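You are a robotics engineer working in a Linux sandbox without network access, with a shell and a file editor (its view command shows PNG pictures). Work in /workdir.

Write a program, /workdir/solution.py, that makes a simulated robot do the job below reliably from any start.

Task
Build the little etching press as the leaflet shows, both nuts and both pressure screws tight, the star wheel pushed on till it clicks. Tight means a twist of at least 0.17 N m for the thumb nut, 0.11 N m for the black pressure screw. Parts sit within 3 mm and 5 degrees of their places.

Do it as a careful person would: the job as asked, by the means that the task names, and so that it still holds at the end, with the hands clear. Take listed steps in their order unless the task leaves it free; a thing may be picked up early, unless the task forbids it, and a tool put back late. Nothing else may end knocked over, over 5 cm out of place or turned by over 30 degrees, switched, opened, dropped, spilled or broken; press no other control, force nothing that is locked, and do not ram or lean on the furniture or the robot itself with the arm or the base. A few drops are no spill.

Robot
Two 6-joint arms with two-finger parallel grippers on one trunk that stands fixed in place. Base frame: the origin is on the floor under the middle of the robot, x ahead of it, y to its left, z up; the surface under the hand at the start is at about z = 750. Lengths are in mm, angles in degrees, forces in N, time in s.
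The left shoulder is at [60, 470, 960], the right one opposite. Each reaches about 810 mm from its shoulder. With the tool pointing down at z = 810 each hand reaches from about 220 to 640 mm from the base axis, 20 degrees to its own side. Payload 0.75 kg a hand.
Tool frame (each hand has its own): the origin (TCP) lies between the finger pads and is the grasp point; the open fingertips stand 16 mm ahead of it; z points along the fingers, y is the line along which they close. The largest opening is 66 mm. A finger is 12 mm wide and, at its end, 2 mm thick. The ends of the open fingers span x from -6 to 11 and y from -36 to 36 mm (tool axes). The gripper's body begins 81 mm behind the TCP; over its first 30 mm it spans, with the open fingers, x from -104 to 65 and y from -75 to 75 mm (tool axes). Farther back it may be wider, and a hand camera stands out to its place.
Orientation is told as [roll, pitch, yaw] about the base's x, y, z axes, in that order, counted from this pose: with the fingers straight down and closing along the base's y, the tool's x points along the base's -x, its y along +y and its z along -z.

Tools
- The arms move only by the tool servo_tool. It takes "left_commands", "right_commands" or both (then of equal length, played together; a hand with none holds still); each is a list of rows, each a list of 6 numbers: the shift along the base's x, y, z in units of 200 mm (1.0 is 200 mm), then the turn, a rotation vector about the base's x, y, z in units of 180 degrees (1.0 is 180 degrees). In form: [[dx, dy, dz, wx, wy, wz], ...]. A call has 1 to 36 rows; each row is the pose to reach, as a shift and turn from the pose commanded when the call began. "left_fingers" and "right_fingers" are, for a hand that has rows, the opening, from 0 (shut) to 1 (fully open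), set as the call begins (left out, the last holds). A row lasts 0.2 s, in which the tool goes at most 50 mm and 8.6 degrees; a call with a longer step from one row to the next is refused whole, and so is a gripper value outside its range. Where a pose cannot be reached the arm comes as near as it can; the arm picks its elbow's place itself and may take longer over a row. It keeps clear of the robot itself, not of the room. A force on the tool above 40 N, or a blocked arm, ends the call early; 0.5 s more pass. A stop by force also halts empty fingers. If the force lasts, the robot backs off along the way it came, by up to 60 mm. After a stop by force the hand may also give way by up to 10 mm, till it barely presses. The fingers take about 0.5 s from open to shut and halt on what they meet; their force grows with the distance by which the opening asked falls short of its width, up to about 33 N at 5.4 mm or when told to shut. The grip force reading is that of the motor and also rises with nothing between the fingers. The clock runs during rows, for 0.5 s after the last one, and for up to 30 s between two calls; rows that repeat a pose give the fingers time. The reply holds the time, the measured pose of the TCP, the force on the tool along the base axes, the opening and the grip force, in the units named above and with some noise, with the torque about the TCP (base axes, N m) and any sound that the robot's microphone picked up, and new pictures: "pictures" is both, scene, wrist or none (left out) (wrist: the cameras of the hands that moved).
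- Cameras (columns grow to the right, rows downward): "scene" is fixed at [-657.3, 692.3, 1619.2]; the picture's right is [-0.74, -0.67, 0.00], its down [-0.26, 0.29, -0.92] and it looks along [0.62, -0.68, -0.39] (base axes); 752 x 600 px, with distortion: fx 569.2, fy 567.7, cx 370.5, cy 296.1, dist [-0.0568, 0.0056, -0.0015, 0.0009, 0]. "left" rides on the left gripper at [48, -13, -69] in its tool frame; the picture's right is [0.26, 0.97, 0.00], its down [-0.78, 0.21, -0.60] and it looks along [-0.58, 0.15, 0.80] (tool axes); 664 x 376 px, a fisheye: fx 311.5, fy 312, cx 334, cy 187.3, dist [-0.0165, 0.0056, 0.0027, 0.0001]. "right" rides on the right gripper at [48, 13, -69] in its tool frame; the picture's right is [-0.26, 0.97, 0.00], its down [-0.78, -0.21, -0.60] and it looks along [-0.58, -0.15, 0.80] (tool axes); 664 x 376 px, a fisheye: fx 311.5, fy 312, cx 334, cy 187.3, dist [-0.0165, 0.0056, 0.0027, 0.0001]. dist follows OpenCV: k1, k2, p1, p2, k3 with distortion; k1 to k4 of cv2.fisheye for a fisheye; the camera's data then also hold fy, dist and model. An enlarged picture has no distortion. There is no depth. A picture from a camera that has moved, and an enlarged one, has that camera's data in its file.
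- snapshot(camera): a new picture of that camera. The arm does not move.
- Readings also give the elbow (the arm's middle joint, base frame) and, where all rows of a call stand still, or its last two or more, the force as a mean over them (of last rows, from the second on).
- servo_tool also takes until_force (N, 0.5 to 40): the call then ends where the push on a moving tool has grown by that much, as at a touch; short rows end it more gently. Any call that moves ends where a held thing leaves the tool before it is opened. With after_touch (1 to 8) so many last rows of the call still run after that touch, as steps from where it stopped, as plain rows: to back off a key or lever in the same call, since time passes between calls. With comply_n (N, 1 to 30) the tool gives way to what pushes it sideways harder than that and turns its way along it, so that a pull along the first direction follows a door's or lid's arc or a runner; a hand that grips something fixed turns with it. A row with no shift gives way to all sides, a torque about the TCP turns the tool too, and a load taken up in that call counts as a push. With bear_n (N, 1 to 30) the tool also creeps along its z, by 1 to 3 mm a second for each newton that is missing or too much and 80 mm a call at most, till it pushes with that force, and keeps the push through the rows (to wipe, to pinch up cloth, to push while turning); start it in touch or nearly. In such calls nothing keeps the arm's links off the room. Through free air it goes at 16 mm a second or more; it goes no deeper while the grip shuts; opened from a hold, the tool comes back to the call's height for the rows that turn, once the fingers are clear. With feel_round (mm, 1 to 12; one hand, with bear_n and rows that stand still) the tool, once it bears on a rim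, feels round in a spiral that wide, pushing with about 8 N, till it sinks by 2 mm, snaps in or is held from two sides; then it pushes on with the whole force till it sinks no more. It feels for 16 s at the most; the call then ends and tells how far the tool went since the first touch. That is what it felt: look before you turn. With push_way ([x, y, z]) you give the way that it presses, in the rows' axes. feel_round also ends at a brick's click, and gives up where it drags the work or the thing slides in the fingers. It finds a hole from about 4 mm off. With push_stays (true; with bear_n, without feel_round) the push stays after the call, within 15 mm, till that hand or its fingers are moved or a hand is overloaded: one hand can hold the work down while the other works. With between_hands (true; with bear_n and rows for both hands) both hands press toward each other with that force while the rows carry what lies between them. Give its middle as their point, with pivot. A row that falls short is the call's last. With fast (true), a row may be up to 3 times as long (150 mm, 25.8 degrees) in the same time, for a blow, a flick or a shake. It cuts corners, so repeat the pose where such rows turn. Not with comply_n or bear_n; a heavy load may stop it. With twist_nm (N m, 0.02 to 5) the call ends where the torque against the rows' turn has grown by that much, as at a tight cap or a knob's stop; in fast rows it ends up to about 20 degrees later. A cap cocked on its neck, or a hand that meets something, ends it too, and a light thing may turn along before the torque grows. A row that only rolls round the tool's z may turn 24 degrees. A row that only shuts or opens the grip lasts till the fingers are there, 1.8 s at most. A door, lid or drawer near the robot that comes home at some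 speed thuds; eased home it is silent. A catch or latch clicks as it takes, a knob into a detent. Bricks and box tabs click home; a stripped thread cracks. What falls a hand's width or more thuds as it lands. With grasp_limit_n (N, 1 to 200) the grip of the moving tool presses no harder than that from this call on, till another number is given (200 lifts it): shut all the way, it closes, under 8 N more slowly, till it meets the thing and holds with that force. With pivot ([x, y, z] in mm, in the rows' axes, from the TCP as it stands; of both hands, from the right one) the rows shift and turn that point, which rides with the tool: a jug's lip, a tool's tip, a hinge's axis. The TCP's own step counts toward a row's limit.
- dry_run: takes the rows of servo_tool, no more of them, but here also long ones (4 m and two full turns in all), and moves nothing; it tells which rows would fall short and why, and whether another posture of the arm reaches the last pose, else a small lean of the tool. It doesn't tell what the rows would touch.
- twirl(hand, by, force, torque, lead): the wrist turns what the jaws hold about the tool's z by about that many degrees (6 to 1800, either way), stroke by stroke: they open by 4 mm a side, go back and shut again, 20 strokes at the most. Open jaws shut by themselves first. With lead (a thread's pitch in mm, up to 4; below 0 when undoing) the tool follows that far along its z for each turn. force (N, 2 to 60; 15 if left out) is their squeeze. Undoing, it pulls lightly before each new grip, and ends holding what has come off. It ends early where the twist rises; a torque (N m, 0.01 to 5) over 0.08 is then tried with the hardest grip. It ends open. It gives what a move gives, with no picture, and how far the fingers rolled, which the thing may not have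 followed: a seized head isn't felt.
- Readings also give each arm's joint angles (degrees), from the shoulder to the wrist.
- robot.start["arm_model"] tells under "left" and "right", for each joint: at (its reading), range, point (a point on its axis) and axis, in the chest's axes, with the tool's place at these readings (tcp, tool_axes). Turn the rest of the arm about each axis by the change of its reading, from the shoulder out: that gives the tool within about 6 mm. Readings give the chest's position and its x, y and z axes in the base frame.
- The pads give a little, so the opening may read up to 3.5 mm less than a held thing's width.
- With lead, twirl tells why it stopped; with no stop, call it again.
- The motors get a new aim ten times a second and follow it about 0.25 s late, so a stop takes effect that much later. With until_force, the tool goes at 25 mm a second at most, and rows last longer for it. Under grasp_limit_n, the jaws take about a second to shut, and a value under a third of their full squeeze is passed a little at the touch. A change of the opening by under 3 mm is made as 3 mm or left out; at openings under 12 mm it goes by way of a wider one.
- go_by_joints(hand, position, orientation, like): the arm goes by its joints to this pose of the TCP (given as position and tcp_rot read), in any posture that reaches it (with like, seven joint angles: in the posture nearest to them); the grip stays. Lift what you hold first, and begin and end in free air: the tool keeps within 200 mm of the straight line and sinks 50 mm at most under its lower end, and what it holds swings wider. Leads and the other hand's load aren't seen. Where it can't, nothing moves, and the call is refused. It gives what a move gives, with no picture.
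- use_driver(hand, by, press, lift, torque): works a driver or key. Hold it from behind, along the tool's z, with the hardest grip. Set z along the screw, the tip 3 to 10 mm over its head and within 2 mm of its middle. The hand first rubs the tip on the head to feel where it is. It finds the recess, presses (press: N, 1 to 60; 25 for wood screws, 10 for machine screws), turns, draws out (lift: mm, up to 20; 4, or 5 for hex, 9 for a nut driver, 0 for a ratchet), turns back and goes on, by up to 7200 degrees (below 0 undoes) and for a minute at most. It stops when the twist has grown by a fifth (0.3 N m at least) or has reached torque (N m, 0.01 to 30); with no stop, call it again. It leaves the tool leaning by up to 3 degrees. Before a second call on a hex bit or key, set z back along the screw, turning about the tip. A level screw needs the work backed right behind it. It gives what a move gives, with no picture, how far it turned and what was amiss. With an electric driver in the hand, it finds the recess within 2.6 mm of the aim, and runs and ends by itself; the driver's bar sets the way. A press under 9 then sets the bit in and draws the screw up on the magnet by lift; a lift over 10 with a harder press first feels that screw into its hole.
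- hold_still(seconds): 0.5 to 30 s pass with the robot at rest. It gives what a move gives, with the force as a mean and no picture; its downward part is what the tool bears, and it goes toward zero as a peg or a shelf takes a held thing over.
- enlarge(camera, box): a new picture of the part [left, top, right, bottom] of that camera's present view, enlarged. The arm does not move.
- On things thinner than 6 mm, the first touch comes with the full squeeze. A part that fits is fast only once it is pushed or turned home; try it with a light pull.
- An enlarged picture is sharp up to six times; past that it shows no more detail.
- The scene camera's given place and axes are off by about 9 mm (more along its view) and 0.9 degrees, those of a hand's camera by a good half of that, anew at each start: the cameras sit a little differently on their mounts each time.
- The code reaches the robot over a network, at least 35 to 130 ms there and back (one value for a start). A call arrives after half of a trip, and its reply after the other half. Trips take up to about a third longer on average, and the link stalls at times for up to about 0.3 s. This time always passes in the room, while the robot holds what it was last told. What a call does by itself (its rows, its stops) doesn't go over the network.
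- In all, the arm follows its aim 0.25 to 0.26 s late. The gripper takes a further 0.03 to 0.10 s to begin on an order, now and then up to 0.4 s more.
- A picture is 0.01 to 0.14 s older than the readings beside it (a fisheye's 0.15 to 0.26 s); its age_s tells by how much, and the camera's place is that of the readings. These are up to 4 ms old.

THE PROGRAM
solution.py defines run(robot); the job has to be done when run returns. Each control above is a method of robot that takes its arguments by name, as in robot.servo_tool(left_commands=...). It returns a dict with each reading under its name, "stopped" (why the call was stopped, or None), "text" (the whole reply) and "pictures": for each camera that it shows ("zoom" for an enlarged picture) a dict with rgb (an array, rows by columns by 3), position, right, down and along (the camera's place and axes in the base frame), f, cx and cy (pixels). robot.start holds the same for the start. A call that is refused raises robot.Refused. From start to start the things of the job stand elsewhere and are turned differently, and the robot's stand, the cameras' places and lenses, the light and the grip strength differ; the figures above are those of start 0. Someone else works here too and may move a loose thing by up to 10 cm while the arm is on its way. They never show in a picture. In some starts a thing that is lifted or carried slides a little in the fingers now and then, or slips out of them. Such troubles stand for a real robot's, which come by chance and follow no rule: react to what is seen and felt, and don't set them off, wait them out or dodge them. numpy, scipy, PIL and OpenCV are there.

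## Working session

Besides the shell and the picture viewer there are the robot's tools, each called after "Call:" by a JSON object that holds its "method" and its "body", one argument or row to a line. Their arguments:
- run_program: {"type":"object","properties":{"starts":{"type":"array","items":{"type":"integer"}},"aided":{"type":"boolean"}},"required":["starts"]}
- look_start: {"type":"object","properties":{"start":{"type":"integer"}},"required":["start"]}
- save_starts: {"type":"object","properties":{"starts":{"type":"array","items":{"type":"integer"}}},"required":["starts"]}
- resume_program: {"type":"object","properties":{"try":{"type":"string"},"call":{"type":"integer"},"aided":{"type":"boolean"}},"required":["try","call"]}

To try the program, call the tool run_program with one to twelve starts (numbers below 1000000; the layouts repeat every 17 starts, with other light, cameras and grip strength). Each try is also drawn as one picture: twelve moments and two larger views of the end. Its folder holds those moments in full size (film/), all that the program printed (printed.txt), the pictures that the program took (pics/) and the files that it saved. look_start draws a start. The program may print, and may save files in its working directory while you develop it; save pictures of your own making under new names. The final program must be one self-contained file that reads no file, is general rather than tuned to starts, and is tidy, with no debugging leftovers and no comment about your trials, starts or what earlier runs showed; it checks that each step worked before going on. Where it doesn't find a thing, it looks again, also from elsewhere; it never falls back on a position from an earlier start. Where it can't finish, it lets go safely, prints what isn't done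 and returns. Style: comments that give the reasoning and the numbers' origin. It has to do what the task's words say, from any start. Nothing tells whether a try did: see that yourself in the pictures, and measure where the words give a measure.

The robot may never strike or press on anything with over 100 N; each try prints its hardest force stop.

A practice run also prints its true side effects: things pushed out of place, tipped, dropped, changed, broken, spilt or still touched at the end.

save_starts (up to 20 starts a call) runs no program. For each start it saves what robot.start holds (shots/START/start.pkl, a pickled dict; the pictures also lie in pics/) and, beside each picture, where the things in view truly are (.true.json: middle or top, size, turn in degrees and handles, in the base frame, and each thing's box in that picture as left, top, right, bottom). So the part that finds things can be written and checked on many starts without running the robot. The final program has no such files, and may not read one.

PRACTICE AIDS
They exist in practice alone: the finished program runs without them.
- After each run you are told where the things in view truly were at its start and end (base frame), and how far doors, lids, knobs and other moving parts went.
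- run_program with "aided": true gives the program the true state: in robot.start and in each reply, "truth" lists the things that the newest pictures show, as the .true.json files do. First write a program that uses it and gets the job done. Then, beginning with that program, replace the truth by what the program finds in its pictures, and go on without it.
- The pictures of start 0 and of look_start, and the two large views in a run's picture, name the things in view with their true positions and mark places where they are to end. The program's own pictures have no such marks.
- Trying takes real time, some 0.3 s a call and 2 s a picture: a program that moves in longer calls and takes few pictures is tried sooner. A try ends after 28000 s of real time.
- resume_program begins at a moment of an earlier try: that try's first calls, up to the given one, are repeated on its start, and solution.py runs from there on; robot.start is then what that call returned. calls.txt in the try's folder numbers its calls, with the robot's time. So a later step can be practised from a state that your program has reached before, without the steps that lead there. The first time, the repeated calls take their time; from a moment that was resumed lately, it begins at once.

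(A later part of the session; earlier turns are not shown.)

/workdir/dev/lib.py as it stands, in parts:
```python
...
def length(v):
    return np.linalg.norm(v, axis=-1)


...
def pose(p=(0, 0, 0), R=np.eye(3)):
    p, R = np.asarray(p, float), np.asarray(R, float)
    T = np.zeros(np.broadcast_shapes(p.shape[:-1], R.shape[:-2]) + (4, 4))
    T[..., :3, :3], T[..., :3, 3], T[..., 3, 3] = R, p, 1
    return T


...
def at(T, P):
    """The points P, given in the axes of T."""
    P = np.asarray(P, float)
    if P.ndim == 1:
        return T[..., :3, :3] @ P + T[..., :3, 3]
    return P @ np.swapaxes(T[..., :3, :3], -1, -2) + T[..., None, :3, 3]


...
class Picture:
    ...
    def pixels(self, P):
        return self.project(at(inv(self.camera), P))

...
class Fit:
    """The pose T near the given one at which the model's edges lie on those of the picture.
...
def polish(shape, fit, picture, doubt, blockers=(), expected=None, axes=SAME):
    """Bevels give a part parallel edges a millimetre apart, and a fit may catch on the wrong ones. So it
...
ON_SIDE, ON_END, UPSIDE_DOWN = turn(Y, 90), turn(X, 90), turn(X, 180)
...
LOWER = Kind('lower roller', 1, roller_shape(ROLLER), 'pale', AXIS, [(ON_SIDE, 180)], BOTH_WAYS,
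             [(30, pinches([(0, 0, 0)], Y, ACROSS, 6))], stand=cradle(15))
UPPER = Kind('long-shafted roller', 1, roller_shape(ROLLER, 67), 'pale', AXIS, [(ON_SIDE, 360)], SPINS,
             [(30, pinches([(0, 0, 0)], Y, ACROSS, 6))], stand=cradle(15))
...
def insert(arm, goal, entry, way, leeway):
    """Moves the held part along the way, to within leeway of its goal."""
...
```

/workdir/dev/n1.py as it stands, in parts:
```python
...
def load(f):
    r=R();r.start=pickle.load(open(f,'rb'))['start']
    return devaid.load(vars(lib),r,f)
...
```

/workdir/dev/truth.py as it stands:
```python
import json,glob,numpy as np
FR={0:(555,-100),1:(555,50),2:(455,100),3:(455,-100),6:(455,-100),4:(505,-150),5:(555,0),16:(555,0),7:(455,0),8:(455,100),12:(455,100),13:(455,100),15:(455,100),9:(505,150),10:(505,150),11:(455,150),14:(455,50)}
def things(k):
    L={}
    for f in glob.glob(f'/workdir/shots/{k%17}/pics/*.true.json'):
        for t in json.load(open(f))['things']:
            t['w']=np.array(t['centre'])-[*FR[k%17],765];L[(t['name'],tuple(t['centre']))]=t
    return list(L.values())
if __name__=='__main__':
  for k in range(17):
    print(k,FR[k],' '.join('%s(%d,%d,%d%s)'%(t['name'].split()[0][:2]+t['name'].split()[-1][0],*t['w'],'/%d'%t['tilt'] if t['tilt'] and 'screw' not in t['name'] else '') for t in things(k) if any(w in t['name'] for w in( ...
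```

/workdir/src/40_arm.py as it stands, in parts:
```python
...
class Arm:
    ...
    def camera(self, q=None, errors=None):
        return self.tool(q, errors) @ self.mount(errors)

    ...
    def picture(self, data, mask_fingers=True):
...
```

```bash
cd /workdir/runs; for k in 51 52 53 55 56 58 60 61 62 64 65 67; do echo "== $k"; grep "TROUBLE\|no way\|dry run\|rocked\|END\|hold" 044_start$k/notes.txt | cut -c1-150 | awk '{k=$2$3$4$5$6; if(k==p){n++}else{if(n)print "   x"n+1; n=0; print}; p=k}'; grep SAVED 044_start$k/notes.txt | tail -1 | cut -c1-100; done
```

```text
== 51
90| TROUBLE the lower roller is stuck
   x3
106| TROUBLE the bed is stuck
126| TROUBLE the tall bearing block is not where it was
   x4
190| TROUBLE the pressure screw is not where it was
212|     rocked 16 2.5 -3.31  19.6 [-10.5   7.2  -3.9]
212|     rocked 16 2.5 -3.3  19.6 [-12.    5.3  -4.8]
213|     rocked 16 4 -5.36 snap 19.6 [-6.7 10.1 -5.9]
215|   END (np.float64(1.8423610473723049), np.float64(0.6857481302269733)) (np.float64(3.0591155239170043), np.float64(2.579580428478261))
213| SAVED star wheel 17 1614 t 1146.0 2773.7 MB 234
== 52
95| TROUBLE the fingers have not shut squarely on the part
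167| TROUBLE the pressure screw does not go in
197|     rocked 16 2.5 -2.08  19.7 [-18.6   7.1   1.6]
198|     rocked 16 2.5 -1.98  19.7 [-17.4   7.9   1. ]
198|     rocked 16 4 -2.88  19.7 [-16.9   7.3   1.7]
199| hold 10 1.04 40.13
199|     rocked 22 2.5 -4.13  19.7 [-22.6   7.9   0.3]
200|     rocked 22 4 -4.18 snap 20.0 [-23.    7.4   1.6]
213|   END (np.float64(1.3254500083308283), np.float64(0.3050131758100373)) (np.float64(2.3077300730445653), np.float64(4.245967814114194))
213| SAVED last look at bed and felt 18 1926 t 3159.1 3016.0 MB 230
== 53
100| SAVED near short block 2 347 t 455.6 304.9 MB 231
== 55
99| TROUBLE the bed lies otherwise than was planned for
139| TROUBLE the pressure screw does not go in
165|     rocked 16 2.5 -1.07  19.6 [-11.    6.   -4.8]
166|     rocked 16 2.5 -0.92  19.6 [-12.1   6.1  -5.5]
166|     rocked 16 4 -1.74  19.8 [-11.4   4.9  -5.8]
166| hold 0 inf 1.02
166|     rocked 16 2.5 -1.87  19.8 [-11.1   6.1  -3.8]
167|     rocked 16 4 -3.01 snap 19.8 [-12.7   4.5  -4.3]
169|   END (np.float64(1.658731325277122), np.float64(0.4622213308573324)) (np.float64(2.399174646266016), np.float64(0.6352630582518358))
169| SAVED last look at bed and felt 18 1384 t 2405.7 2437.8 MB 227
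== 56
192|     rocked 16 2.5 -2.0  19.6 [-13.    3.4   0.2]
193|     rocked 16 2.5 -2.18  19.8 [-16.   -0.3   2.2]
193|     rocked 16 4 -3.08  19.8 [-11.9   3.    0.6]
193| hold 23 0.79 30.24
193|     rocked 18 2.5 -2.93  19.8 [-14.4   3.    0.1]
194|     rocked 17 4 -4.01  19.8 [-10.4   4.2   0.4]
194|     rocked 16 4 -2.47 snap 19.8 [-10.5   4.5  -1.6]
198|   END (np.float64(1.6612125169776533), np.float64(0.8590635504363904)) (np.float64(2.0588573488567743), np.float64(1.1223085686747503))
198| SAVED last look at bed and felt 18 1957 t 3035.3 3004.7 MB 229
== 58
126| SAVED felt 7 604 t 746.6 858.7 MB 230
== 60
96| TROUBLE the long-shafted roller is stuck
97| TROUBLE the left arm cannot reach that far
175|     rocked 16 2.5 -2.68  19.6 [-12.6  -0.2  -5.2]
176|     rocked 16 2.5 -2.66  19.6 [-15.    2.1  -2.9]
176|     rocked 16 4 -3.67  20.0 [-14.1   0.3  -4.6]
177| hold 0 inf 1.02
177|     rocked 16 2.5 -4.33  20.0 [-14.7   2.8  -3.3]
178|     rocked 16 4 -3.59 snap 20.0 [-15.6   1.1  -3.7]
180|   END (np.float64(0.8546908880446864), np.float64(0.895049393400992)) (np.float64(3.082214645284007), np.float64(0.6376075117469997))
179| SAVED star wheel 17 1357 t 2333.9 2307.2 MB 231
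== 61
125| no way [  3.11  53.71  37.04  14.   103.5   31.62] [  2.68  37.5   73.99  18.5   29.24 132.87]
102| SAVED near short block 2 343 t 440.8 288.4 MB 233
== 62
106| TROUBLE the long-shafted roller is stuck
117| TROUBLE the right arm was stopped: stopped in row 9 (right hand): the held thing left the tool; the commanded pose is now the measured one
116| SAVED near tall block 10 527 t 758.8 265.0 MB 229
== 64
74| TROUBLE the short bearing block does not go in
91| TROUBLE the felt has slid in the fingers instead of going in
91| TROUBLE there is no place for the felt as it is held
90| SAVED bed 6 432 t 647.1 254.9 MB 233
== 65
193| dry run refuses [-76.69  62.64  52.49  43.61  52.14 -82.76] [-75.74  47.68  86.13  71.48  55.29  57.14] 31 left hand would fall short: row 29, 30
193| TROUBLE there is no way to bring the star wheel
193| dry run refuses [-76.7   62.69  52.23  43.5   52.26 -82.67] [-74.52  44.06  94.52  83.63  46.41  34.72] 29 left hand would fall short: row 27, 28
193| TROUBLE there is no way to bring the star wheel
193| dry run refuses [-76.65  62.64  52.24  43.46  52.23 -82.66] [-75.74  47.68  86.13  71.48  55.29  57.14] 31 left hand would fall short: row 29, 30
193| TROUBLE there is no way to bring the star wheel
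194| dry run refuses [-76.68  62.58  52.26  43.55  52.16 -82.71] [-74.52  44.06  94.52  83.63  46.41  34.72] 29 left hand would fall short: row 27, 28
194| TROUBLE there is no way to bring the star wheel
194| dry run refuses [-76.63  62.53  52.22  43.5   52.16 -82.67] [-75.74  47.68  86.13  71.48  55.29  57.14] 31 left hand would fall short: row 29, 30
194| TROUBLE there is no way to bring the star wheel
200|     rocked 16 2.5 -1.98  19.5 [-16.6   2.7  -2.3]
200|     rocked 16 2.5 -1.97  19.5 [-16.    1.3  -4.2]
200|     rocked 16 4 -4.0 snap 19.8 [-13.5  -1.   -4.7]
202|   END (np.float64(0.8234267095236588), np.float64(0.42414463004400277)) (np.float64(0.9359374513180603), np.float64(1.5215872221985587))
202| SAVED last look at bed and felt 18 1421 t 2464.7 2340.6 MB 232
== 67
119| TROUBLE no grip gets the felt to its seat
115| SAVED bed 6 496 t 694.0 598.8 MB 228
```

```bash
cd /workdir/runs; for k in 53 58 61; do echo "== $k"; grep "SAVED 0" 044_start$k/notes.txt | cut -c1-900; grep "identify.*lower\|adopt.*roller" 044_start$k/notes.txt | cut -c1-200 | head -24; done
```

```text
== 53
94| SAVED 0 290 [('guide roller', [-74, 355, 9], 0.73), ('guide roller', [-74, 290, 9], 0.73), ('short bearing block', [-161, 275, 0], 0.86), ('long-shafted roller', [-80, 200, 16], 0.71), ('short bearing block', [-132, 88, 1], 0.85), ('felt', [-169, 0, 7], 0.83), ('bed', [55, 271, 5], 0.85), ('thumb nut', [-161, -156, 2], 0.77), ('star wheel', [128, -274, 4], 0.8), ('tall bearing block', [-189, -85, 9], 0.78), ('long-shafted roller', [-67, -203, 11], 0.71), ('tall bearing block', [-210, -300, 8], 0.84), ('crosshead', [-54, -295, 8], 0.84), ('wooden bush', [-79, -374, 2], 0.64), ('pressure screw', [48, -416, 9], 0.81), ('wooden bush', [-5, -375, 1], 0.77), ('thumb nut', [-206, -366, 1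], 0.81), ('pressure screw', [-121, -352, 8], 0.77), ('guide roller', [117, -294, 10], 0.56)]
11| identify [-73.83 353.8    6.45] [('long-', None), ('lower', None), ('guide', (0.73, 144)), ('bed', None), ('felt', None)]
11|   adopt guide roller [-74.86 355.2    9.71] 0.73 144 []
12| identify [-73.98 288.54   7.42] [('long-', None), ('lower', None), ('guide', (0.73, 151)), ('bed', None), ('felt', None)]
12|   adopt guide roller [-74.84 290.09   9.61] 0.73 151 []
17| identify [ 54.7  328.79  27.29] [('long-', None), ('lower', None), ('guide', None), ('bed', None), ('felt', None)]
17| identify [ 54.94 280.04   7.52] [('long-', None), ('lower', None), ('guide', None), ('bed', (0.82, 711)), ('felt', None)]
19| identify [-74.12 206.78  15.45] [('long-', (0.71, 252)), ('lower', (0.69, 243)), ('guide', (0.54, 83)), ('bed', None), ('felt', None)]
19|   adopt long-shafted roller [-80.56 200.05  16.78] 0.71 252 []
29| identify [-170.15    0.72    7.81] [('long-', None), ('lower', None), ('guide', None), ('bed', None), ('felt', (0.83, 586))]
33| identify [ 4.68 -2.74 47.  ] [('long-', None), ('lower', None), ('guide', None), ('bed', None), ('felt', None)]
34| identify [ 53.   232.55  28.52] [('long-', None), ('lower', None), ('guide', None), ('bed', (0.85, 952)), ('felt', None)]
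38| identify [ 0.54 11.8  40.24] [('long-', None), ('lower', None), ('guide', None), ('bed', None), ('felt', None)]
39| identify [ 86.68 -13.01 -12.34] [('long-', None), ('lower', None), ('guide', None), ('bed', None), ('felt', None)]
46| identify [ -68.87 -202.28   13.93] [('long-', (0.71, 271)), ('lower', (0.72, 262)), ('guide', (0.6, 110)), ('bed', None), ('felt', None)]
46|   adopt long-shafted roller [ -67.58 -203.89   11.27] 0.71 271 []
67| identify [ -78.14 -613.63   26.83] [('long-', None), ('lower', None), ('guide', None), ('bed', None), ('felt', None)]
68| identify [ -96.02 -230.14    7.3 ] [('long-', None), ('lower', None), ('guide', None), ('bed', None), ('felt', None)]
72| identify [-206.67 -323.5     4.11] [('long-', None), ('lower', None), ('guide', None), ('bed', None), ('felt', None)]
74| identify [ 124.88 -300.66   15.53] [('long-', None), ('lower', None), ('guide', (0.56, 93)), ('bed', None), ('felt', None)]
74|   adopt guide roller [ 117.56 -294.79   10.71] 0.56 93 []
77| identify [-209.57 -334.38    5.33] [('long-', None), ('lower', (0.51, 123)), ('guide', (0.54, 85)), ('bed', None), ('felt', None)]
78| identify [-158.23 -132.19   12.21] [('long-', None), ('lower', None), ('guide', None), ('bed', None), ('felt', None)]
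94| identify [122.55 253.74  22.82] [('long-', None), ('lower', None), ('guide', None), ('bed', None), ('felt', None)]
109| identify [  44.28 -395.67   14.36] [('long-', None), ('lower', None), ('guide', None), ('bed', None), ('felt', None)]
== 58
98| SAVED 0 282 [('guide roller', [-75, 353, 9], 0.76), ('guide roller', [-75, 287, 9], 0.75), ('lower roller', [-71, 199, 18], 0.76), ('short bearing block', [-3, 239, 2], 0.76), ('bed', [53, 280, 7], 0.89), ('short bearing block', [-104, 77, 1], 0.82), ('felt', [-171, 1, 7], 0.73), ('lower roller', [-61, -202, 12], 0.68), ('tall bearing block', [-127, -115, 8], 0.8), ('crosshead', [-54, -295, 8], 0.87), ('thumb nut', [-128, -365, 2], 0.84), ('star wheel', [57, -244, 13], 0.67), ('pressure screw', [31, -348, 9], 0.72), ('wooden bush', [-4, -374, 2], 0.61), ('wooden bush', [-79, -375, 1], 0.77), ('tall bearing block', [-41, -409, 8], 0.84), ('pressure screw', [-227, -478, -3], 0.77), ('thumb nut', [67, -431, -2], 0.59)]
11| identify [-75.49 352.99   9.3 ] [('long-', None), ('lower', None), ('guide', (0.76, 161)), ('bed', None), ('felt', None)]
11|   adopt guide roller [-75.47 353.48   9.53] 0.76 161 []
11| identify [-75.3  287.32   9.25] [('long-', None), ('lower', None), ('guide', (0.75, 157)), ('bed', None), ('felt', None)]
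11|   adopt guide roller [-75.22 287.65   9.57] 0.75 157 []
13| identify [-69.9  210.39  14.9 ] [('long-', (0.68, 270)), ('lower', (0.76, 293)), ('guide', None), ('bed', None), ('felt', None)]
13|   adopt lower roller [-71.03 199.09  18.8 ] 0.76 293 []
20| identify [ 53.47 325.07  28.31] [('long-', None), ('lower', None), ('guide', None), ('bed', (0.89, 917)), ('felt', None)]
28| identify [-172.84   -1.31    5.19] [('long-', None), ('lower', None), ('guide', None), ('bed', None), ('felt', (0.73, 576))]
33| identify [ -59.87 -199.62   17.75] [('long-', None), ('lower', (0.68, 197)), ('guide', None), ('bed', None), ('felt', None)]
33|   adopt lower roller [ -61.14 -202.4    12.94] 0.68 197 []
39| identify [-65.55 185.96   5.4 ] [('long-', (0.68, 270)), ('lower', (0.75, 284)), ('guide', None), ('bed', None), ('felt', None)]
40| identify [ -2.12 273.42  13.85] [('long-', None), ('lower', None), ('guide', None), ('bed', None), ('felt', None)]
41| identify [ 16.23 270.09   7.71] [('long-', None), ('lower', None), ('guide', None), ('bed', None), ('felt', None)]
52| identify [ 3.27 -7.06 32.27] [('long-', None), ('lower', None), ('guide', None), ('bed', None), ('felt', None)]
54| identify [-65.56  32.22  -0.32] [('long-', None), ('lower', None), ('guide', None), ('bed', None), ('felt', None)]
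67| identify [ -72.69 -335.92   17.47] [('long-', None), ('lower', None), ('guide', None), ('bed', None), ('felt', None)]
71| identify [ -36.95 -333.3    14.83] [('long-', None), ('lower', None), ('guide', None), ('bed', None), ('felt', None)]
86| identify [  28.35 -388.92   11.31] [('long-', None), ('lower', None), ('guide', None), ('bed', None), ('felt', None)]
91| identify [ 77.33 -46.96   6.05] [('long-', None), ('lower', None), ('guide', None), ('bed', None), ('felt', None)]
== 61
96| SAVED 0 287 [('short bearing block', [-163, 294, 1], 0.88), ('bed', [54, 283, 5], 0.77), ('guide roller', [-79, 351, 3], 0.78), ('guide roller', [-79, 284, 3], 0.77), ('long-shafted roller', [-61, 199, 17], 0.72), ('short bearing block', [-157, 91, 2], 0.87), ('felt', [-170, 1, 7], 0.89), ('pressure screw', [-156, -112, 9], 0.77), ('long-shafted roller', [-70, -200, 15], 0.77), ('crosshead', [-54, -295, 8], 0.93), ('tall bearing block', [-216, -219, 8], 0.86), ('thumb nut', [-160, -321, 2], 0.86), ('wooden bush', [-80, -375, 2], 0.59), ('thumb nut', [-111, -394, 2], 0.87), ('wooden bush', [-4, -375, 1], 0.62), ('pressure screw', [27, -229, 9], 0.73), ('tall bearing block', [-22, -437, -4], 0.82), ('star wheel', [95, -390, 11], 0.76)]
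11| identify [-124.51  395.51   10.57] [('long-', None), ('lower', None), ('guide', None), ('bed', None), ('felt', None)]
12| identify [-130.22  306.69   13.37] [('long-', None), ('lower', None), ('guide', None), ('bed', None), ('felt', None)]
15| identify [ 52.07 338.82  25.63] [('long-', None), ('lower', None), ('guide', None), ('bed', (0.77, 603)), ('felt', None)]
15| identify [-78.47 352.22   5.78] [('long-', None), ('lower', None), ('guide', (0.78, 176)), ('bed', None), ('felt', None)]
15|   adopt guide roller [-79.73 351.24   3.52] 0.78 176 []
16| identify [-78.05 286.91   6.95] [('long-', None), ('lower', None), ('guide', (0.77, 166)), ('bed', None), ('felt', None)]
16|   adopt guide roller [-79.67 284.52   3.69] 0.77 166 []
17| identify [-57.73 215.97  17.75] [('long-', (0.72, 284)), ('lower', (0.53, 159)), ('guide', (0.65, 122)), ('bed', None), ('felt', None)]
17|   adopt long-shafted roller [-61.27 199.77  17.7 ] 0.72 284 []
21| identify [-56.61 319.53  18.38] [('long-', None), ('lower', None), ('guide', None), ('bed', None), ('felt', None)]
22| identify [-1.22 84.59 23.14] [('long-', None), ('lower', None), ('guide', None), ('bed', None), ('felt', None)]
31| identify [-171.64    0.1     6.65] [('long-', None), ('lower', None), ('guide', None), ('bed', None), ('felt', (0.89, 778))]
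35| identify [ 84.32 -22.55  -3.01] [('long-', None), ('lower', None), ('guide', None), ('bed', None), ('felt', None)]
36| identify [ 54.95 214.22  25.23] [('long-', None), ('lower', None), ('guide', None), ('bed', None), ('felt', None)]
37| identify [-145.14 -153.39   13.25] [('long-', None), ('lower', None), ('guide', None), ('bed', None), ('felt', None)]
41| identify [ -69.41 -202.79   14.05] [('long-', (0.77, 269)), ('lower', (0.8, 267)), ('guide', (0.66, 130)), ('bed', None), ('felt', None)]
41|   adopt long-shafted roller [ -70.16 -200.72   15.95] 0.77 269 []
41| identify [80.43 18.86  6.96] [('long-', None), ('lower', None), ('guide', None), ('bed', None), ('felt', None)]
46| identify [-142.82  112.01   10.57] [('long-', None), ('lower', None), ('guide', None), ('bed', None), ('felt', None)]
51| identify [ 85.35 -15.79  -7.16] [('long-', None), ('lower', None), ('guide', None), ('bed', None), ('felt', None)]
61| identify [  0.3  -87.16  22.94] [('long-', None), ('lower', None), ('guide', None), ('bed', None), ('felt', None)]
66| identify [  55.49 -198.64   15.36] [('long-', None), ('lower', None), ('guide', None), ('bed', None), ('felt', None)]
78| identify [ -59.03 -236.4    20.75] [('long-', None), ('lower', (0.55, 173)), ('guide', None), ('bed', None), ('felt', None)]
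107| identify [  12.14 -219.59   13.98] [('long-', None), ('lower', None), ('guide', None), ('bed', None), ('felt', None)]
```

```bash
cd /workdir/dev; cat ../runs/044_start53/pics/012_zoom.json 2>/dev/null | head -c 600; ls ../runs/044_start53/pics | head -8; sed -n 10,14p ../runs/044_start53/calls.txt | cut -c1-200; cat > n4.py <<'E'
import sys,json,glob,re,time;sys.path.insert(0,'/workdir/dev')
from n1 import *
def pics(run,state='s0',lo=0,hi=None,kind='zoom'):
    d=f'/workdir/runs/{run}';b=load(f'{d}/{state}.pkl');hi=hi or b.arms[0].robot.n
    for f in sorted(glob.glob(d+'/pics/*.json'),key=lambda f:int(f.split('/')[-1].split('_')[0])):
        n=int(f.split('/')[-1].split('_')[0])
        if 'true' in f or 'scene' in f or not lo<n<=hi or (kind=='zoom')!=('zoom' in f): continue
        data=json.load(open(f));data['rgb']=cv2.imread(f[:-4]+'png')[...,::-1]
        arm=min(b.arms,key=lambda a:-a.reply.get('x',0)) 
        yield n,b,data
def armof(run,n):
    for l in open(f'/workdir/runs/{run}/calls.txt'):
        if l.split()[0].strip(':.')==str(n): return int('right' in l)
E
```

```text
000_left.json
000_left.png
000_right.json
000_right.png
000_scene.json
000_scene.png
008_right.json
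008_right.png
10 14.6 s servo_tool
11 14.7 s enlarge
12 15.2 s dry_run
13 20.0 s servo_tool
14 20.1 s enlarge
```

```bash
cd /workdir/dev; cat > n4.py <<'E'
import sys,json,glob,re,time;sys.path.insert(0,'/workdir/dev')
from n1 import *
import truth as tr
def pics(run,state='s0',lo=0,hi=None):
    """survey pictures: (call, is_zoom, arm, Picture)"""
    d=f'/workdir/runs/{run}';b=load(f'{d}/{state}.pkl');hi=hi or b.arms[0].robot.n;arm=None;seen=0
    for f in sorted(glob.glob(d+'/pics/*.json'),key=lambda f:int(f.split('/')[-1].split('_')[0])):
        n=int(f.split('/')[-1].split('_')[0])
        if 'true' in f or 'scene' in f or n==0: continue
        if 'zoom' not in f: arm=b.arms['right' in f];seen+=1
        if not lo<n<=hi or n<70: continue
        data=json.load(open(f));data['rgb']=cv2.imread(f[:-4]+'png')[...,::-1];arm.width=66
        yield n,'zoom' in f,b,arm,arm.picture(data)
RUNS=[f'044_start{k}' for k in (51,52,53,55,56,58,60,61,62,64,65,67)]
if __name__=='__main__':
  np.set_printoptions(precision=2);C=[]
  for run in RUNS:
    for n,z,b,arm,p in pics(run):
        for K,c in ((LOWER,(-70,200,17)),(UPPER,(-60,-200,17))):
            uv=p.pixels(np.array(c,float));d=length(p.camera[:3,3]-c)
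            if z and length(uv-p.centre)<120 and p.f[0]*60/d<330 and p.f[0]*60/d>150:
                T=pose(c)@ON_SIDE;dd=[5,5,2,1,1,3]
                F=[polish(s,max([Fit(s,t,p,dd,sp) for sp in (2,5)],key=lambda f:f.score),p,dd,expected=t) for s,t in((LOWER.shape,T),(UPPER.shape,T),(UPPER.shape,T@UPSIDE_DOWN))]
                print(run,n,K.name[:5],int(d),[(round(float(f.score),2),int(f.evidence)) for f in F],at(F[0].T,[0,0,0.])-c)
                C.append((run,n,K is UPPER,p,F[0].T))
  pickle.dump(C,open('/tmp/rollers.pkl','wb'))
E
python n4.py
```

```text
(no output)
```

```bash
cd /workdir/runs/044_start53; ls pics | sort -n | sed -n 20,60p | tr '\n' ' '; ls pics | wc -l;  cat pics/*zoom.json | head -c 700
```

```text
031_zoom.png 036_zoom.json 036_zoom.png 040_zoom.json 040_zoom.png 046_left.json 046_left.png 050_left.json 050_left.png 055_zoom.json 055_zoom.png 059_zoom.json 059_zoom.png 066_zoom.json 066_zoom.png 070_zoom.json 070_zoom.png 073_zoom.json 073_zoom.png 078_zoom.json 078_zoom.png 083_zoom.json 083_zoom.png 087_zoom.json 087_zoom.png 093_left.json 093_left.png 094_zoom.json 094_zoom.png 095_zoom.json 095_zoom.png 096_zoom.json 096_zoom.png 097_zoom.json 097_zoom.png 098_zoom.json 098_zoom.png 099_zoom.json 099_zoom.png 100_zoom.json 100_zoom.png 448
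{"position": [561.3, -141.7, 1051.1], "right": [0.4593, -0.5343, -0.7095], "down": [-0.8048, -0.5884, -0.0779], "along": [-0.3758, 0.6069, -0.7004], "f": 794.8, "cx": 340.0, "cy": 466.2, "age_s": 0.222}{"position": [217.4, 83.8, 1043.0], "right": [0.709, 0.192, 0.6785], "down": [0.0542, -0.9743, 0.219], "along": [0.7031, -0.1184, -0.7012], "f": 788.8, "cx": 331.8, "cy": 469.8, "age_s": 0.229}{"position": [325.8, -124.9, 1064.1], "right": [0.8516, 0.0442, 0.5224], "down": [0.3012, -0.8568, -0.4185], "along": [0.4291, 0.5137, -0.7429], "f": 849.8, "cx": 333.6, "cy": 475.4, "age_s": 0.218}{"position": [412.4, -109.8, 1083.9], "right": [-0.9617, 0.2682, 0.0569], "down": [0.2251, 0.6537, 0.7224],
```

```bash
cd /workdir/dev; sed -i 's/length(uv-p.centre)<120 and p.f\[0\]\*60\/d<330 and p.f\[0\]\*60\/d>150/length(uv-p.size\/2)<150 and p.f[0]*60\/d<200/' n4.py; python n4.py
```

```text
044_start51 96 lower 405 [(0.75, 286), (0.67, 262), (0.67, 248)] [-0.95 -0.48  1.03]
044_start51 97 lower 405 [(0.77, 301), (0.69, 275), (0.68, 260)] [-1.05 -0.75  0.84]
044_start51 98 lower 405 [(0.77, 296), (0.69, 270), (0.68, 255)] [-1.11 -0.8   0.8 ]
044_start51 99 lower 405 [(0.74, 278), (0.66, 253), (0.71, 260)] [-0.96 -0.38  1.14]
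044_start51 124 long- 493 [(0.74, 291), (0.72, 303), (0.66, 258)] [-0.99 -1.96 -0.02]
044_start51 152 lower 357 [(0.72, 267), (0.64, 226), (0.65, 250)] [ 0.22  0.77 -0.71]
044_start51 153 lower 357 [(0.73, 274), (0.65, 233), (0.66, 255)] [ 0.13  0.57 -0.04]
044_start51 181 long- 318 [(0.74, 271), (0.72, 280), (0.66, 238)] [-0.16 -0.07 -0.43]
044_start52 93 lower 412 [(0.72, 267), (0.65, 244), (0.63, 227)] [-0.6  -0.15 -0.26]
044_start52 94 lower 412 [(0.69, 252), (0.63, 232), (0.62, 219)] [-0.45  0.82  0.47]
044_start52 95 lower 412 [(0.73, 273), (0.66, 252), (0.65, 237)] [-0.75 -0.42 -0.46]
044_start52 96 lower 412 [(0.73, 273), (0.66, 250), (0.65, 238)] [-0.74 -0.35 -0.42]
044_start52 97 lower 412 [(0.7, 259), (0.64, 237), (0.63, 225)] [-0.43  0.54  0.18]
044_start53 112 lower 387 [(0.71, 251), (0.71, 251), (0.64, 220)] [-0.06  0.05 -0.24]
044_start53 113 lower 386 [(0.74, 274), (0.74, 274), (0.66, 240)] [0.32 0.22 0.05]
044_start53 115 lower 386 [(0.73, 266), (0.73, 267), (0.66, 233)] [0.3  0.11 0.12]
044_start53 161 lower 371 [(0.73, 255), (0.74, 248), (0.66, 238)] [0.12 0.09 0.31]
044_start53 195 long- 343 [(0.76, 289), (0.75, 316), (0.68, 255)] [-0.25  0.05  0.06]
044_start53 234 long- 482 [(0.78, 313), (0.8, 341), (0.71, 295)] [-0.07  1.74 -1.09]
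044_start55 101 lower 391 [(0.71, 259), (0.62, 216), (0.65, 241)] [ 0.84 -0.19 -0.69]
044_start55 102 lower 391 [(0.73, 248), (0.65, 214), (0.73, 248)] [ 0.53  0.62 -0.02]
044_start55 106 lower 391 [(0.73, 270), (0.65, 232), (0.66, 253)] [ 0.57  0.62 -0.12]
044_start55 152 lower 382 [(0.7, 256), (0.64, 238), (0.63, 220)] [0.13 0.07 0.1 ]
044_start56 95 lower 419 [(0.77, 301), (0.68, 261), (0.7, 283)] [ 0.02 -0.45  0.68]
044_start56 100 lower 425 [(0.76, 299), (0.69, 273), (0.68, 263)] [-0.95 -0.16  0.51]
044_start56 108 lower 323 [(0.76, 280), (0.68, 259), (0.69, 256)] [-0.47  0.18  0.51]
044_start56 145 lower 352 [(0.76, 290), (0.67, 243), (0.7, 272)] [0.21 0.8  0.16]
044_start58 90 lower 398 [(0.74, 282), (0.65, 240), (0.67, 261)] [-1.13 -0.5   1.97]
044_start58 91 lower 398 [(0.75, 289), (0.66, 247), (0.68, 268)] [-1.08 -0.53  2.16]
044_start58 95 lower 398 [(0.76, 294), (0.67, 253), (0.69, 271)] [-1.1  -0.72  1.96]
044_start58 97 lower 398 [(0.79, 312), (0.7, 277), (0.71, 289)] [-0.79 -0.47  2.04]
044_start58 98 lower 398 [(0.75, 292), (0.67, 252), (0.68, 269)] [-0.74 -0.58  2.08]
044_start58 103 lower 415 [(0.76, 261), (0.75, 258), (0.68, 231)] [-1.3  -0.02  1.46]
044_start58 104 lower 415 [(0.79, 317), (0.72, 295), (0.71, 283)] [-1.47 -0.21  1.3 ]
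044_start58 188 long- 337 [(0.76, 291), (0.75, 312), (0.69, 257)] [-0.09  0.25 -0.08]
044_start58 281 long- 431 [(0.77, 299), (0.77, 322), (0.7, 283)] [ 0.98 -1.44 -0.93]
044_start60 77 long- 418 [(0.79, 314), (0.78, 343), (0.73, 294)] [-0.14 -1.3   0.02]
044_start60 99 lower 394 [(0.8, 316), (0.72, 292), (0.7, 275)] [-0.59 -0.36  0.02]
044_start60 107 lower 291 [(0.77, 290), (0.7, 271), (0.7, 265)] [-0.58 -0.31 -0.02]
044_start60 121 long- 474 [(0.73, 284), (0.73, 304), (0.66, 263)] [-0.11 -1.34  0.56]
044_start60 143 long- 384 [(0.73, 269), (0.74, 304), (0.66, 239)] [-0.03 -0.32  0.37]
044_start60 146 long- 384 [(0.77, 292), (0.78, 328), (0.7, 267)] [0.15 0.12 0.83]
044_start60 193 long- 321 [(0.76, 280), (0.75, 304), (0.68, 248)] [-0.56 -0.53  0.06]
044_start60 213 long- 418 [(0.74, 307), (0.74, 324), (0.67, 262)] [-0.91 -0.11  0.17]
044_start61 100 lower 409 [(0.79, 315), (0.72, 295), (0.71, 284)] [-1.75  0.02  0.89]
044_start61 101 lower 409 [(0.8, 320), (0.72, 300), (0.72, 285)] [-1.65  0.04  0.87]
044_start61 102 lower 409 [(0.8, 319), (0.72, 300), (0.71, 283)] [-1.74 -0.09  0.79]
044_start61 103 lower 409 [(0.76, 269), (0.74, 263), (0.68, 239)] [-1.41  0.6   1.52]
044_start61 104 lower 409 [(0.8, 322), (0.73, 301), (0.72, 286)] [-1.51  0.29  1.25]
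044_start61 218 long- 415 [(0.8, 333), (0.81, 365), (0.72, 291)] [-0.18  0.82 -1.39]
044_start61 219 long- 415 [(0.77, 309), (0.77, 339), (0.69, 265)] [-0.24  0.65 -0.68]
044_start62 93 lower 420 [(0.73, 146), (0.59, 112), (0.73, 145)] [-0.24 -0.67 -0.41]
044_start62 110 lower 283 [(0.72, 244), (0.62, 206), (0.64, 225)] [ 0.01 -0.38 -1.  ]
044_start62 143 long- 372 [(0.71, 153), (0.77, 194), (0.71, 153)] [ 0.03 -0.95 -0.68]
044_start64 156 long- 350 [(0.77, 291), (0.74, 289), (0.7, 274)] [ 1.91 -1.8  -1.93]
044_start64 157 lower 354 [(0.73, 266), (0.64, 221), (0.67, 251)] [ 0.44 -0.01  0.09]
044_start65 107 lower 415 [(0.76, 281), (0.74, 275), (0.68, 249)] [-0.12  0.22  0.44]
044_start65 108 lower 415 [(0.76, 294), (0.69, 276), (0.68, 255)] [-0.51 -0.46 -0.13]
044_start65 109 lower 415 [(0.79, 312), (0.71, 292), (0.71, 277)] [-0.02 -0.07  0.31]
044_start65 124 long- 487 [(0.76, 296), (0.78, 330), (0.68, 271)] [-0.1  -0.07  0.17]
044_start65 169 lower 449 [(0.74, 288), (0.67, 261), (0.64, 241)] [-0.58  1.29 -0.51]
044_start65 187 long- 338 [(0.69, 233), (0.72, 266), (0.69, 233)] [ 0.35  0.16 -0.44]
044_start65 204 long- 385 [(0.74, 113), (0.74, 113), (0.6, 96)] [0.26 0.24 0.47]
044_start65 243 long- 323 [(0.75, 247), (0.75, 247), (0.67, 227)] [-0.29  0.2   0.14]
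044_start65 253 long- 372 [(0.72, 260), (0.76, 299), (0.65, 243)] [ 0.44  0.58 -0.22]
044_start67 78 long- 422 [(0.74, 265), (0.72, 274), (0.67, 243)] [-0.32 -1.3  -0.43]
044_start67 98 lower 408 [(0.76, 299), (0.69, 275), (0.68, 262)] [0.27 0.05 0.68]
044_start67 100 lower 408 [(0.76, 299), (0.69, 278), (0.68, 261)] [ 0.15 -0.08  0.61]
044_start67 103 lower 408 [(0.77, 304), (0.7, 281), (0.69, 267)] [ 0.23 -0.04  0.59]
044_start67 141 lower 372 [(0.67, 232), (0.61, 213), (0.6, 198)] [-0.35  0.51  0.23]
044_start67 147 lower 380 [(0.67, 233), (0.6, 198), (0.61, 214)] [-0.2   0.79  0.22]
044_start67 180 long- 352 [(0.61, 192), (0.62, 218), (0.54, 161)] [-0.38  0.03  0.34]
044_start67 202 long- 392 [(0.63, 193), (0.68, 237), (0.63, 193)] [-0.21  2.36 -1.23]
```

```bash
cd /workdir/runs; grep -B9 "is stuck" 044_start51/notes.txt | grep -v "pic " | cut -c1-220; grep -B9 "is stuck" 044_start6[02]/notes.txt | grep -v "pic " | cut -c22-240
```

```text
89| take right lower roller lean 45.49 t 432.7
90|   locate lower roller [0.73, 0.73, 0.73, 0.73] 0.41 387 moved [ 0.77  0.56  1.01  0.24 -0.11  0.  ] at [-69.98 200.21  17.33] TRUE [-70 200  17] yaw -90.0 tilt 90
90|   near 20 [-2.35  0.91 -2.13 -0.    0.11 -0.25]
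90|   locate lower roller [0.76, 0.76, 0.76, 0.76] 0.43 286 moved [ 0.3   0.18 -0.1   0.05  0.   -0.  ] at [-70.08 200.39  17.03] TRUE [-70 200  17] yaw -90.0 tilt 90
90|   near 7 [-0.46  0.27 -0.38 -0.01  0.21 -0.3 ]
90|   at [-1.21 -0.16 -1.05 -0.35  0.05  0.19]
90|   shut 29.4 30.0 33.1 [-1.15  0.18 -0.83 -0.24 -0.01  0.26]
90| TROUBLE the lower roller is stuck
--
96|   near 20 [ 0.82  0.53 -0.78 -0.14 -0.05  0.1 ]
97|   locate lower roller [0.79, 0.79, 0.79, 0.79] 0.69 294 moved [ 0.14  0.02 -0.32 -0.05  0.06  0.  ] at [-141.89  139.49   10.94] TRUE [-142  139   10] yaw -150.0 tilt 90
97|   near 7 [ 0.1   1.48 -0.35 -0.04  0.04  0.3 ]
97|   at [ 0.53  1.71 -2.64 -0.16  0.12  0.02]
97|   at [-0.77 -1.68  1.21  0.23  0.    0.02]
97|   at [-0.6  -0.72 -0.38  0.34 -0.11  0.07]
97|   shut 29.4 30.0 32.6 [-0.45 -0.3  -0.68  0.24 -0.11  0.07]
97| TROUBLE the lower roller is stuck
--
106|   near 20 [ 0.86  0.1   0.57 -0.11 -0.2  -0.45]
106|   locate bed [0.91, 0.91, 0.91, 0.91] 0.86 514 moved [-0.18  0.    0.59 -0.53  0.15  0.12] at [-139.97  169.53   -1.46] TRUE [-139  170   -1] yaw -90.0 tilt 0
106|   near 7 [-0.4   0.56 -1.63  0.07  0.2  -0.16]
106|   at [ 3.2   2.35 -2.33 -0.19  0.3  -0.  ]
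106|   at [ 2.47  1.86 -1.83 -0.13  0.29  0.27]
106|   at [ 2.13  1.82 -2.32 -0.54  0.47  0.47]
106|   shut 57.4 58.0 33.0 [ 2.06  0.93 -2.15 -0.35  0.49  0.12]
106| TROUBLE the bed is stuck
-95| take left long-shafted roller lean 16.82 t 631.3
-95|   locate long-shafted roller [0.77, 0.77, 0.77, 0.77] 0.62 370 moved [-0.09 -0.1   0.05  0.25  0.09 -0.  ] at [ -70.43 -200.42   17.47] TRUE [ -71 -200   17] yaw -90.0 tilt 90
-95|   near 20 [ 0.11 -0.21 -1.65  0.19 -0.36 -0.14]
-96|   locate long-shafted roller [0.76, 0.76, 0.76, 0.76] 0.6 314 moved [-0.    0.29 -0.12 -0.01  0.13 -0.  ] at [ -70.55 -200.14   17.5 ] TRUE [ -71 -200   17] yaw -90.0 tilt 90
-96|   near 7 [-0.37 -0.73 -0.84  0.05  0.13  0.24]
-96|   at [-0.88 -0.44 -0.13 -0.09 -0.05 -0.02]
-96|   shut 29.6 30.0 33.5 [-1.44  0.14  0.19 -0.19 -0.14  0.01]
:96| TROUBLE the long-shafted roller is stuck

-105| take left long-shafted roller lean 15.0 t 612.9
-106|   locate long-shafted roller [0.73, 0.73, 0.73, 0.73] 0.68 413 moved [-0.13 -0.19  0.16 -0.08  0.3   0.  ] at [ -70.03 -200.03   17.03] TRUE [ -71 -200   17] yaw -90.0 tilt 90
-106|   near 20 [-0.54 -0.47 -1.09 -0.04  0.    0.09]
-106|   locate long-shafted roller [0.76, 0.76, 0.76, 0.76] 0.68 383 moved [ 0.21 -0.17  0.09  0.13  0.11  0.  ] at [ -69.94 -200.17   16.84] TRUE [ -71 -200   17] yaw -90.0 tilt 90
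-106|   near 7 [-0.61  0.66 -0.36 -0.14  0.12  0.09]
-106|   at [ 0.28  0.21 -0.04 -0.14  0.14 -0.01]
-106|   shut 29.6 30.0 33.2 [ 0.39 -0.12 -0.08  0.26 -0.08  0.03]
:106| TROUBLE the long-shafted roller is stuck
```

```bash
cd /workdir; ls; wc -l src/*; ls runs | tail -15; ls dev
```

```text
dev
pics
runs
shots
solution.py
src
src_042
start0
    11 src/05_dev.py
   184 src/10_geometry.py
   207 src/20_pictures.py
   221 src/30_models.py
   270 src/40_arm.py
   152 src/50_site.py
    84 src/55_bearings.py
   255 src/60_search.py
   140 src/70_plan.py
   298 src/80_handling.py
   124 src/85_threads.py
    99 src/87_star.py
   168 src/90_job.py
  2213 total
042_start9
043_start0
043_start13
044_start51
044_start52
044_start53
044_start55
044_start56
044_start58
044_start60
044_start61
044_start62
044_start64
044_start65
044_start67
__pycache__
build.py
c1.py
c2.py
core.py
devaid.py
dl.py
dv.py
ed.py
err7left.pkl
err7right.pkl
ex.py
f1.py
f2.py
g1.py
g2.py
g3.py
k1.pkl
k1.py
k2.pkl
k2.py
k3.py
kin.py
kin0.py
km.py
lib.py
lint.py
mos.py
n1.py
n2.py
n3.py
n4.py
p1.py
p2.py
p3.py
p4.py
pl.pkl
pl1.py
pl2.py
pl3.py
pl4.py
pl5.py
pl6.py
pl7.py
plot.py
q1.py
s1.py
s2.py
s2b.py
s3.py
s4.py
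sim.py
sim0.py
sim2.py
t1.py
t2.py
truth.py
v1.py
x_cal.py
x_fine.py
x_job.py
x_noise.py
x_nut.py
x_play.py
x_reach.py
x_star.py
x_stiff.py
x_survey.py
```

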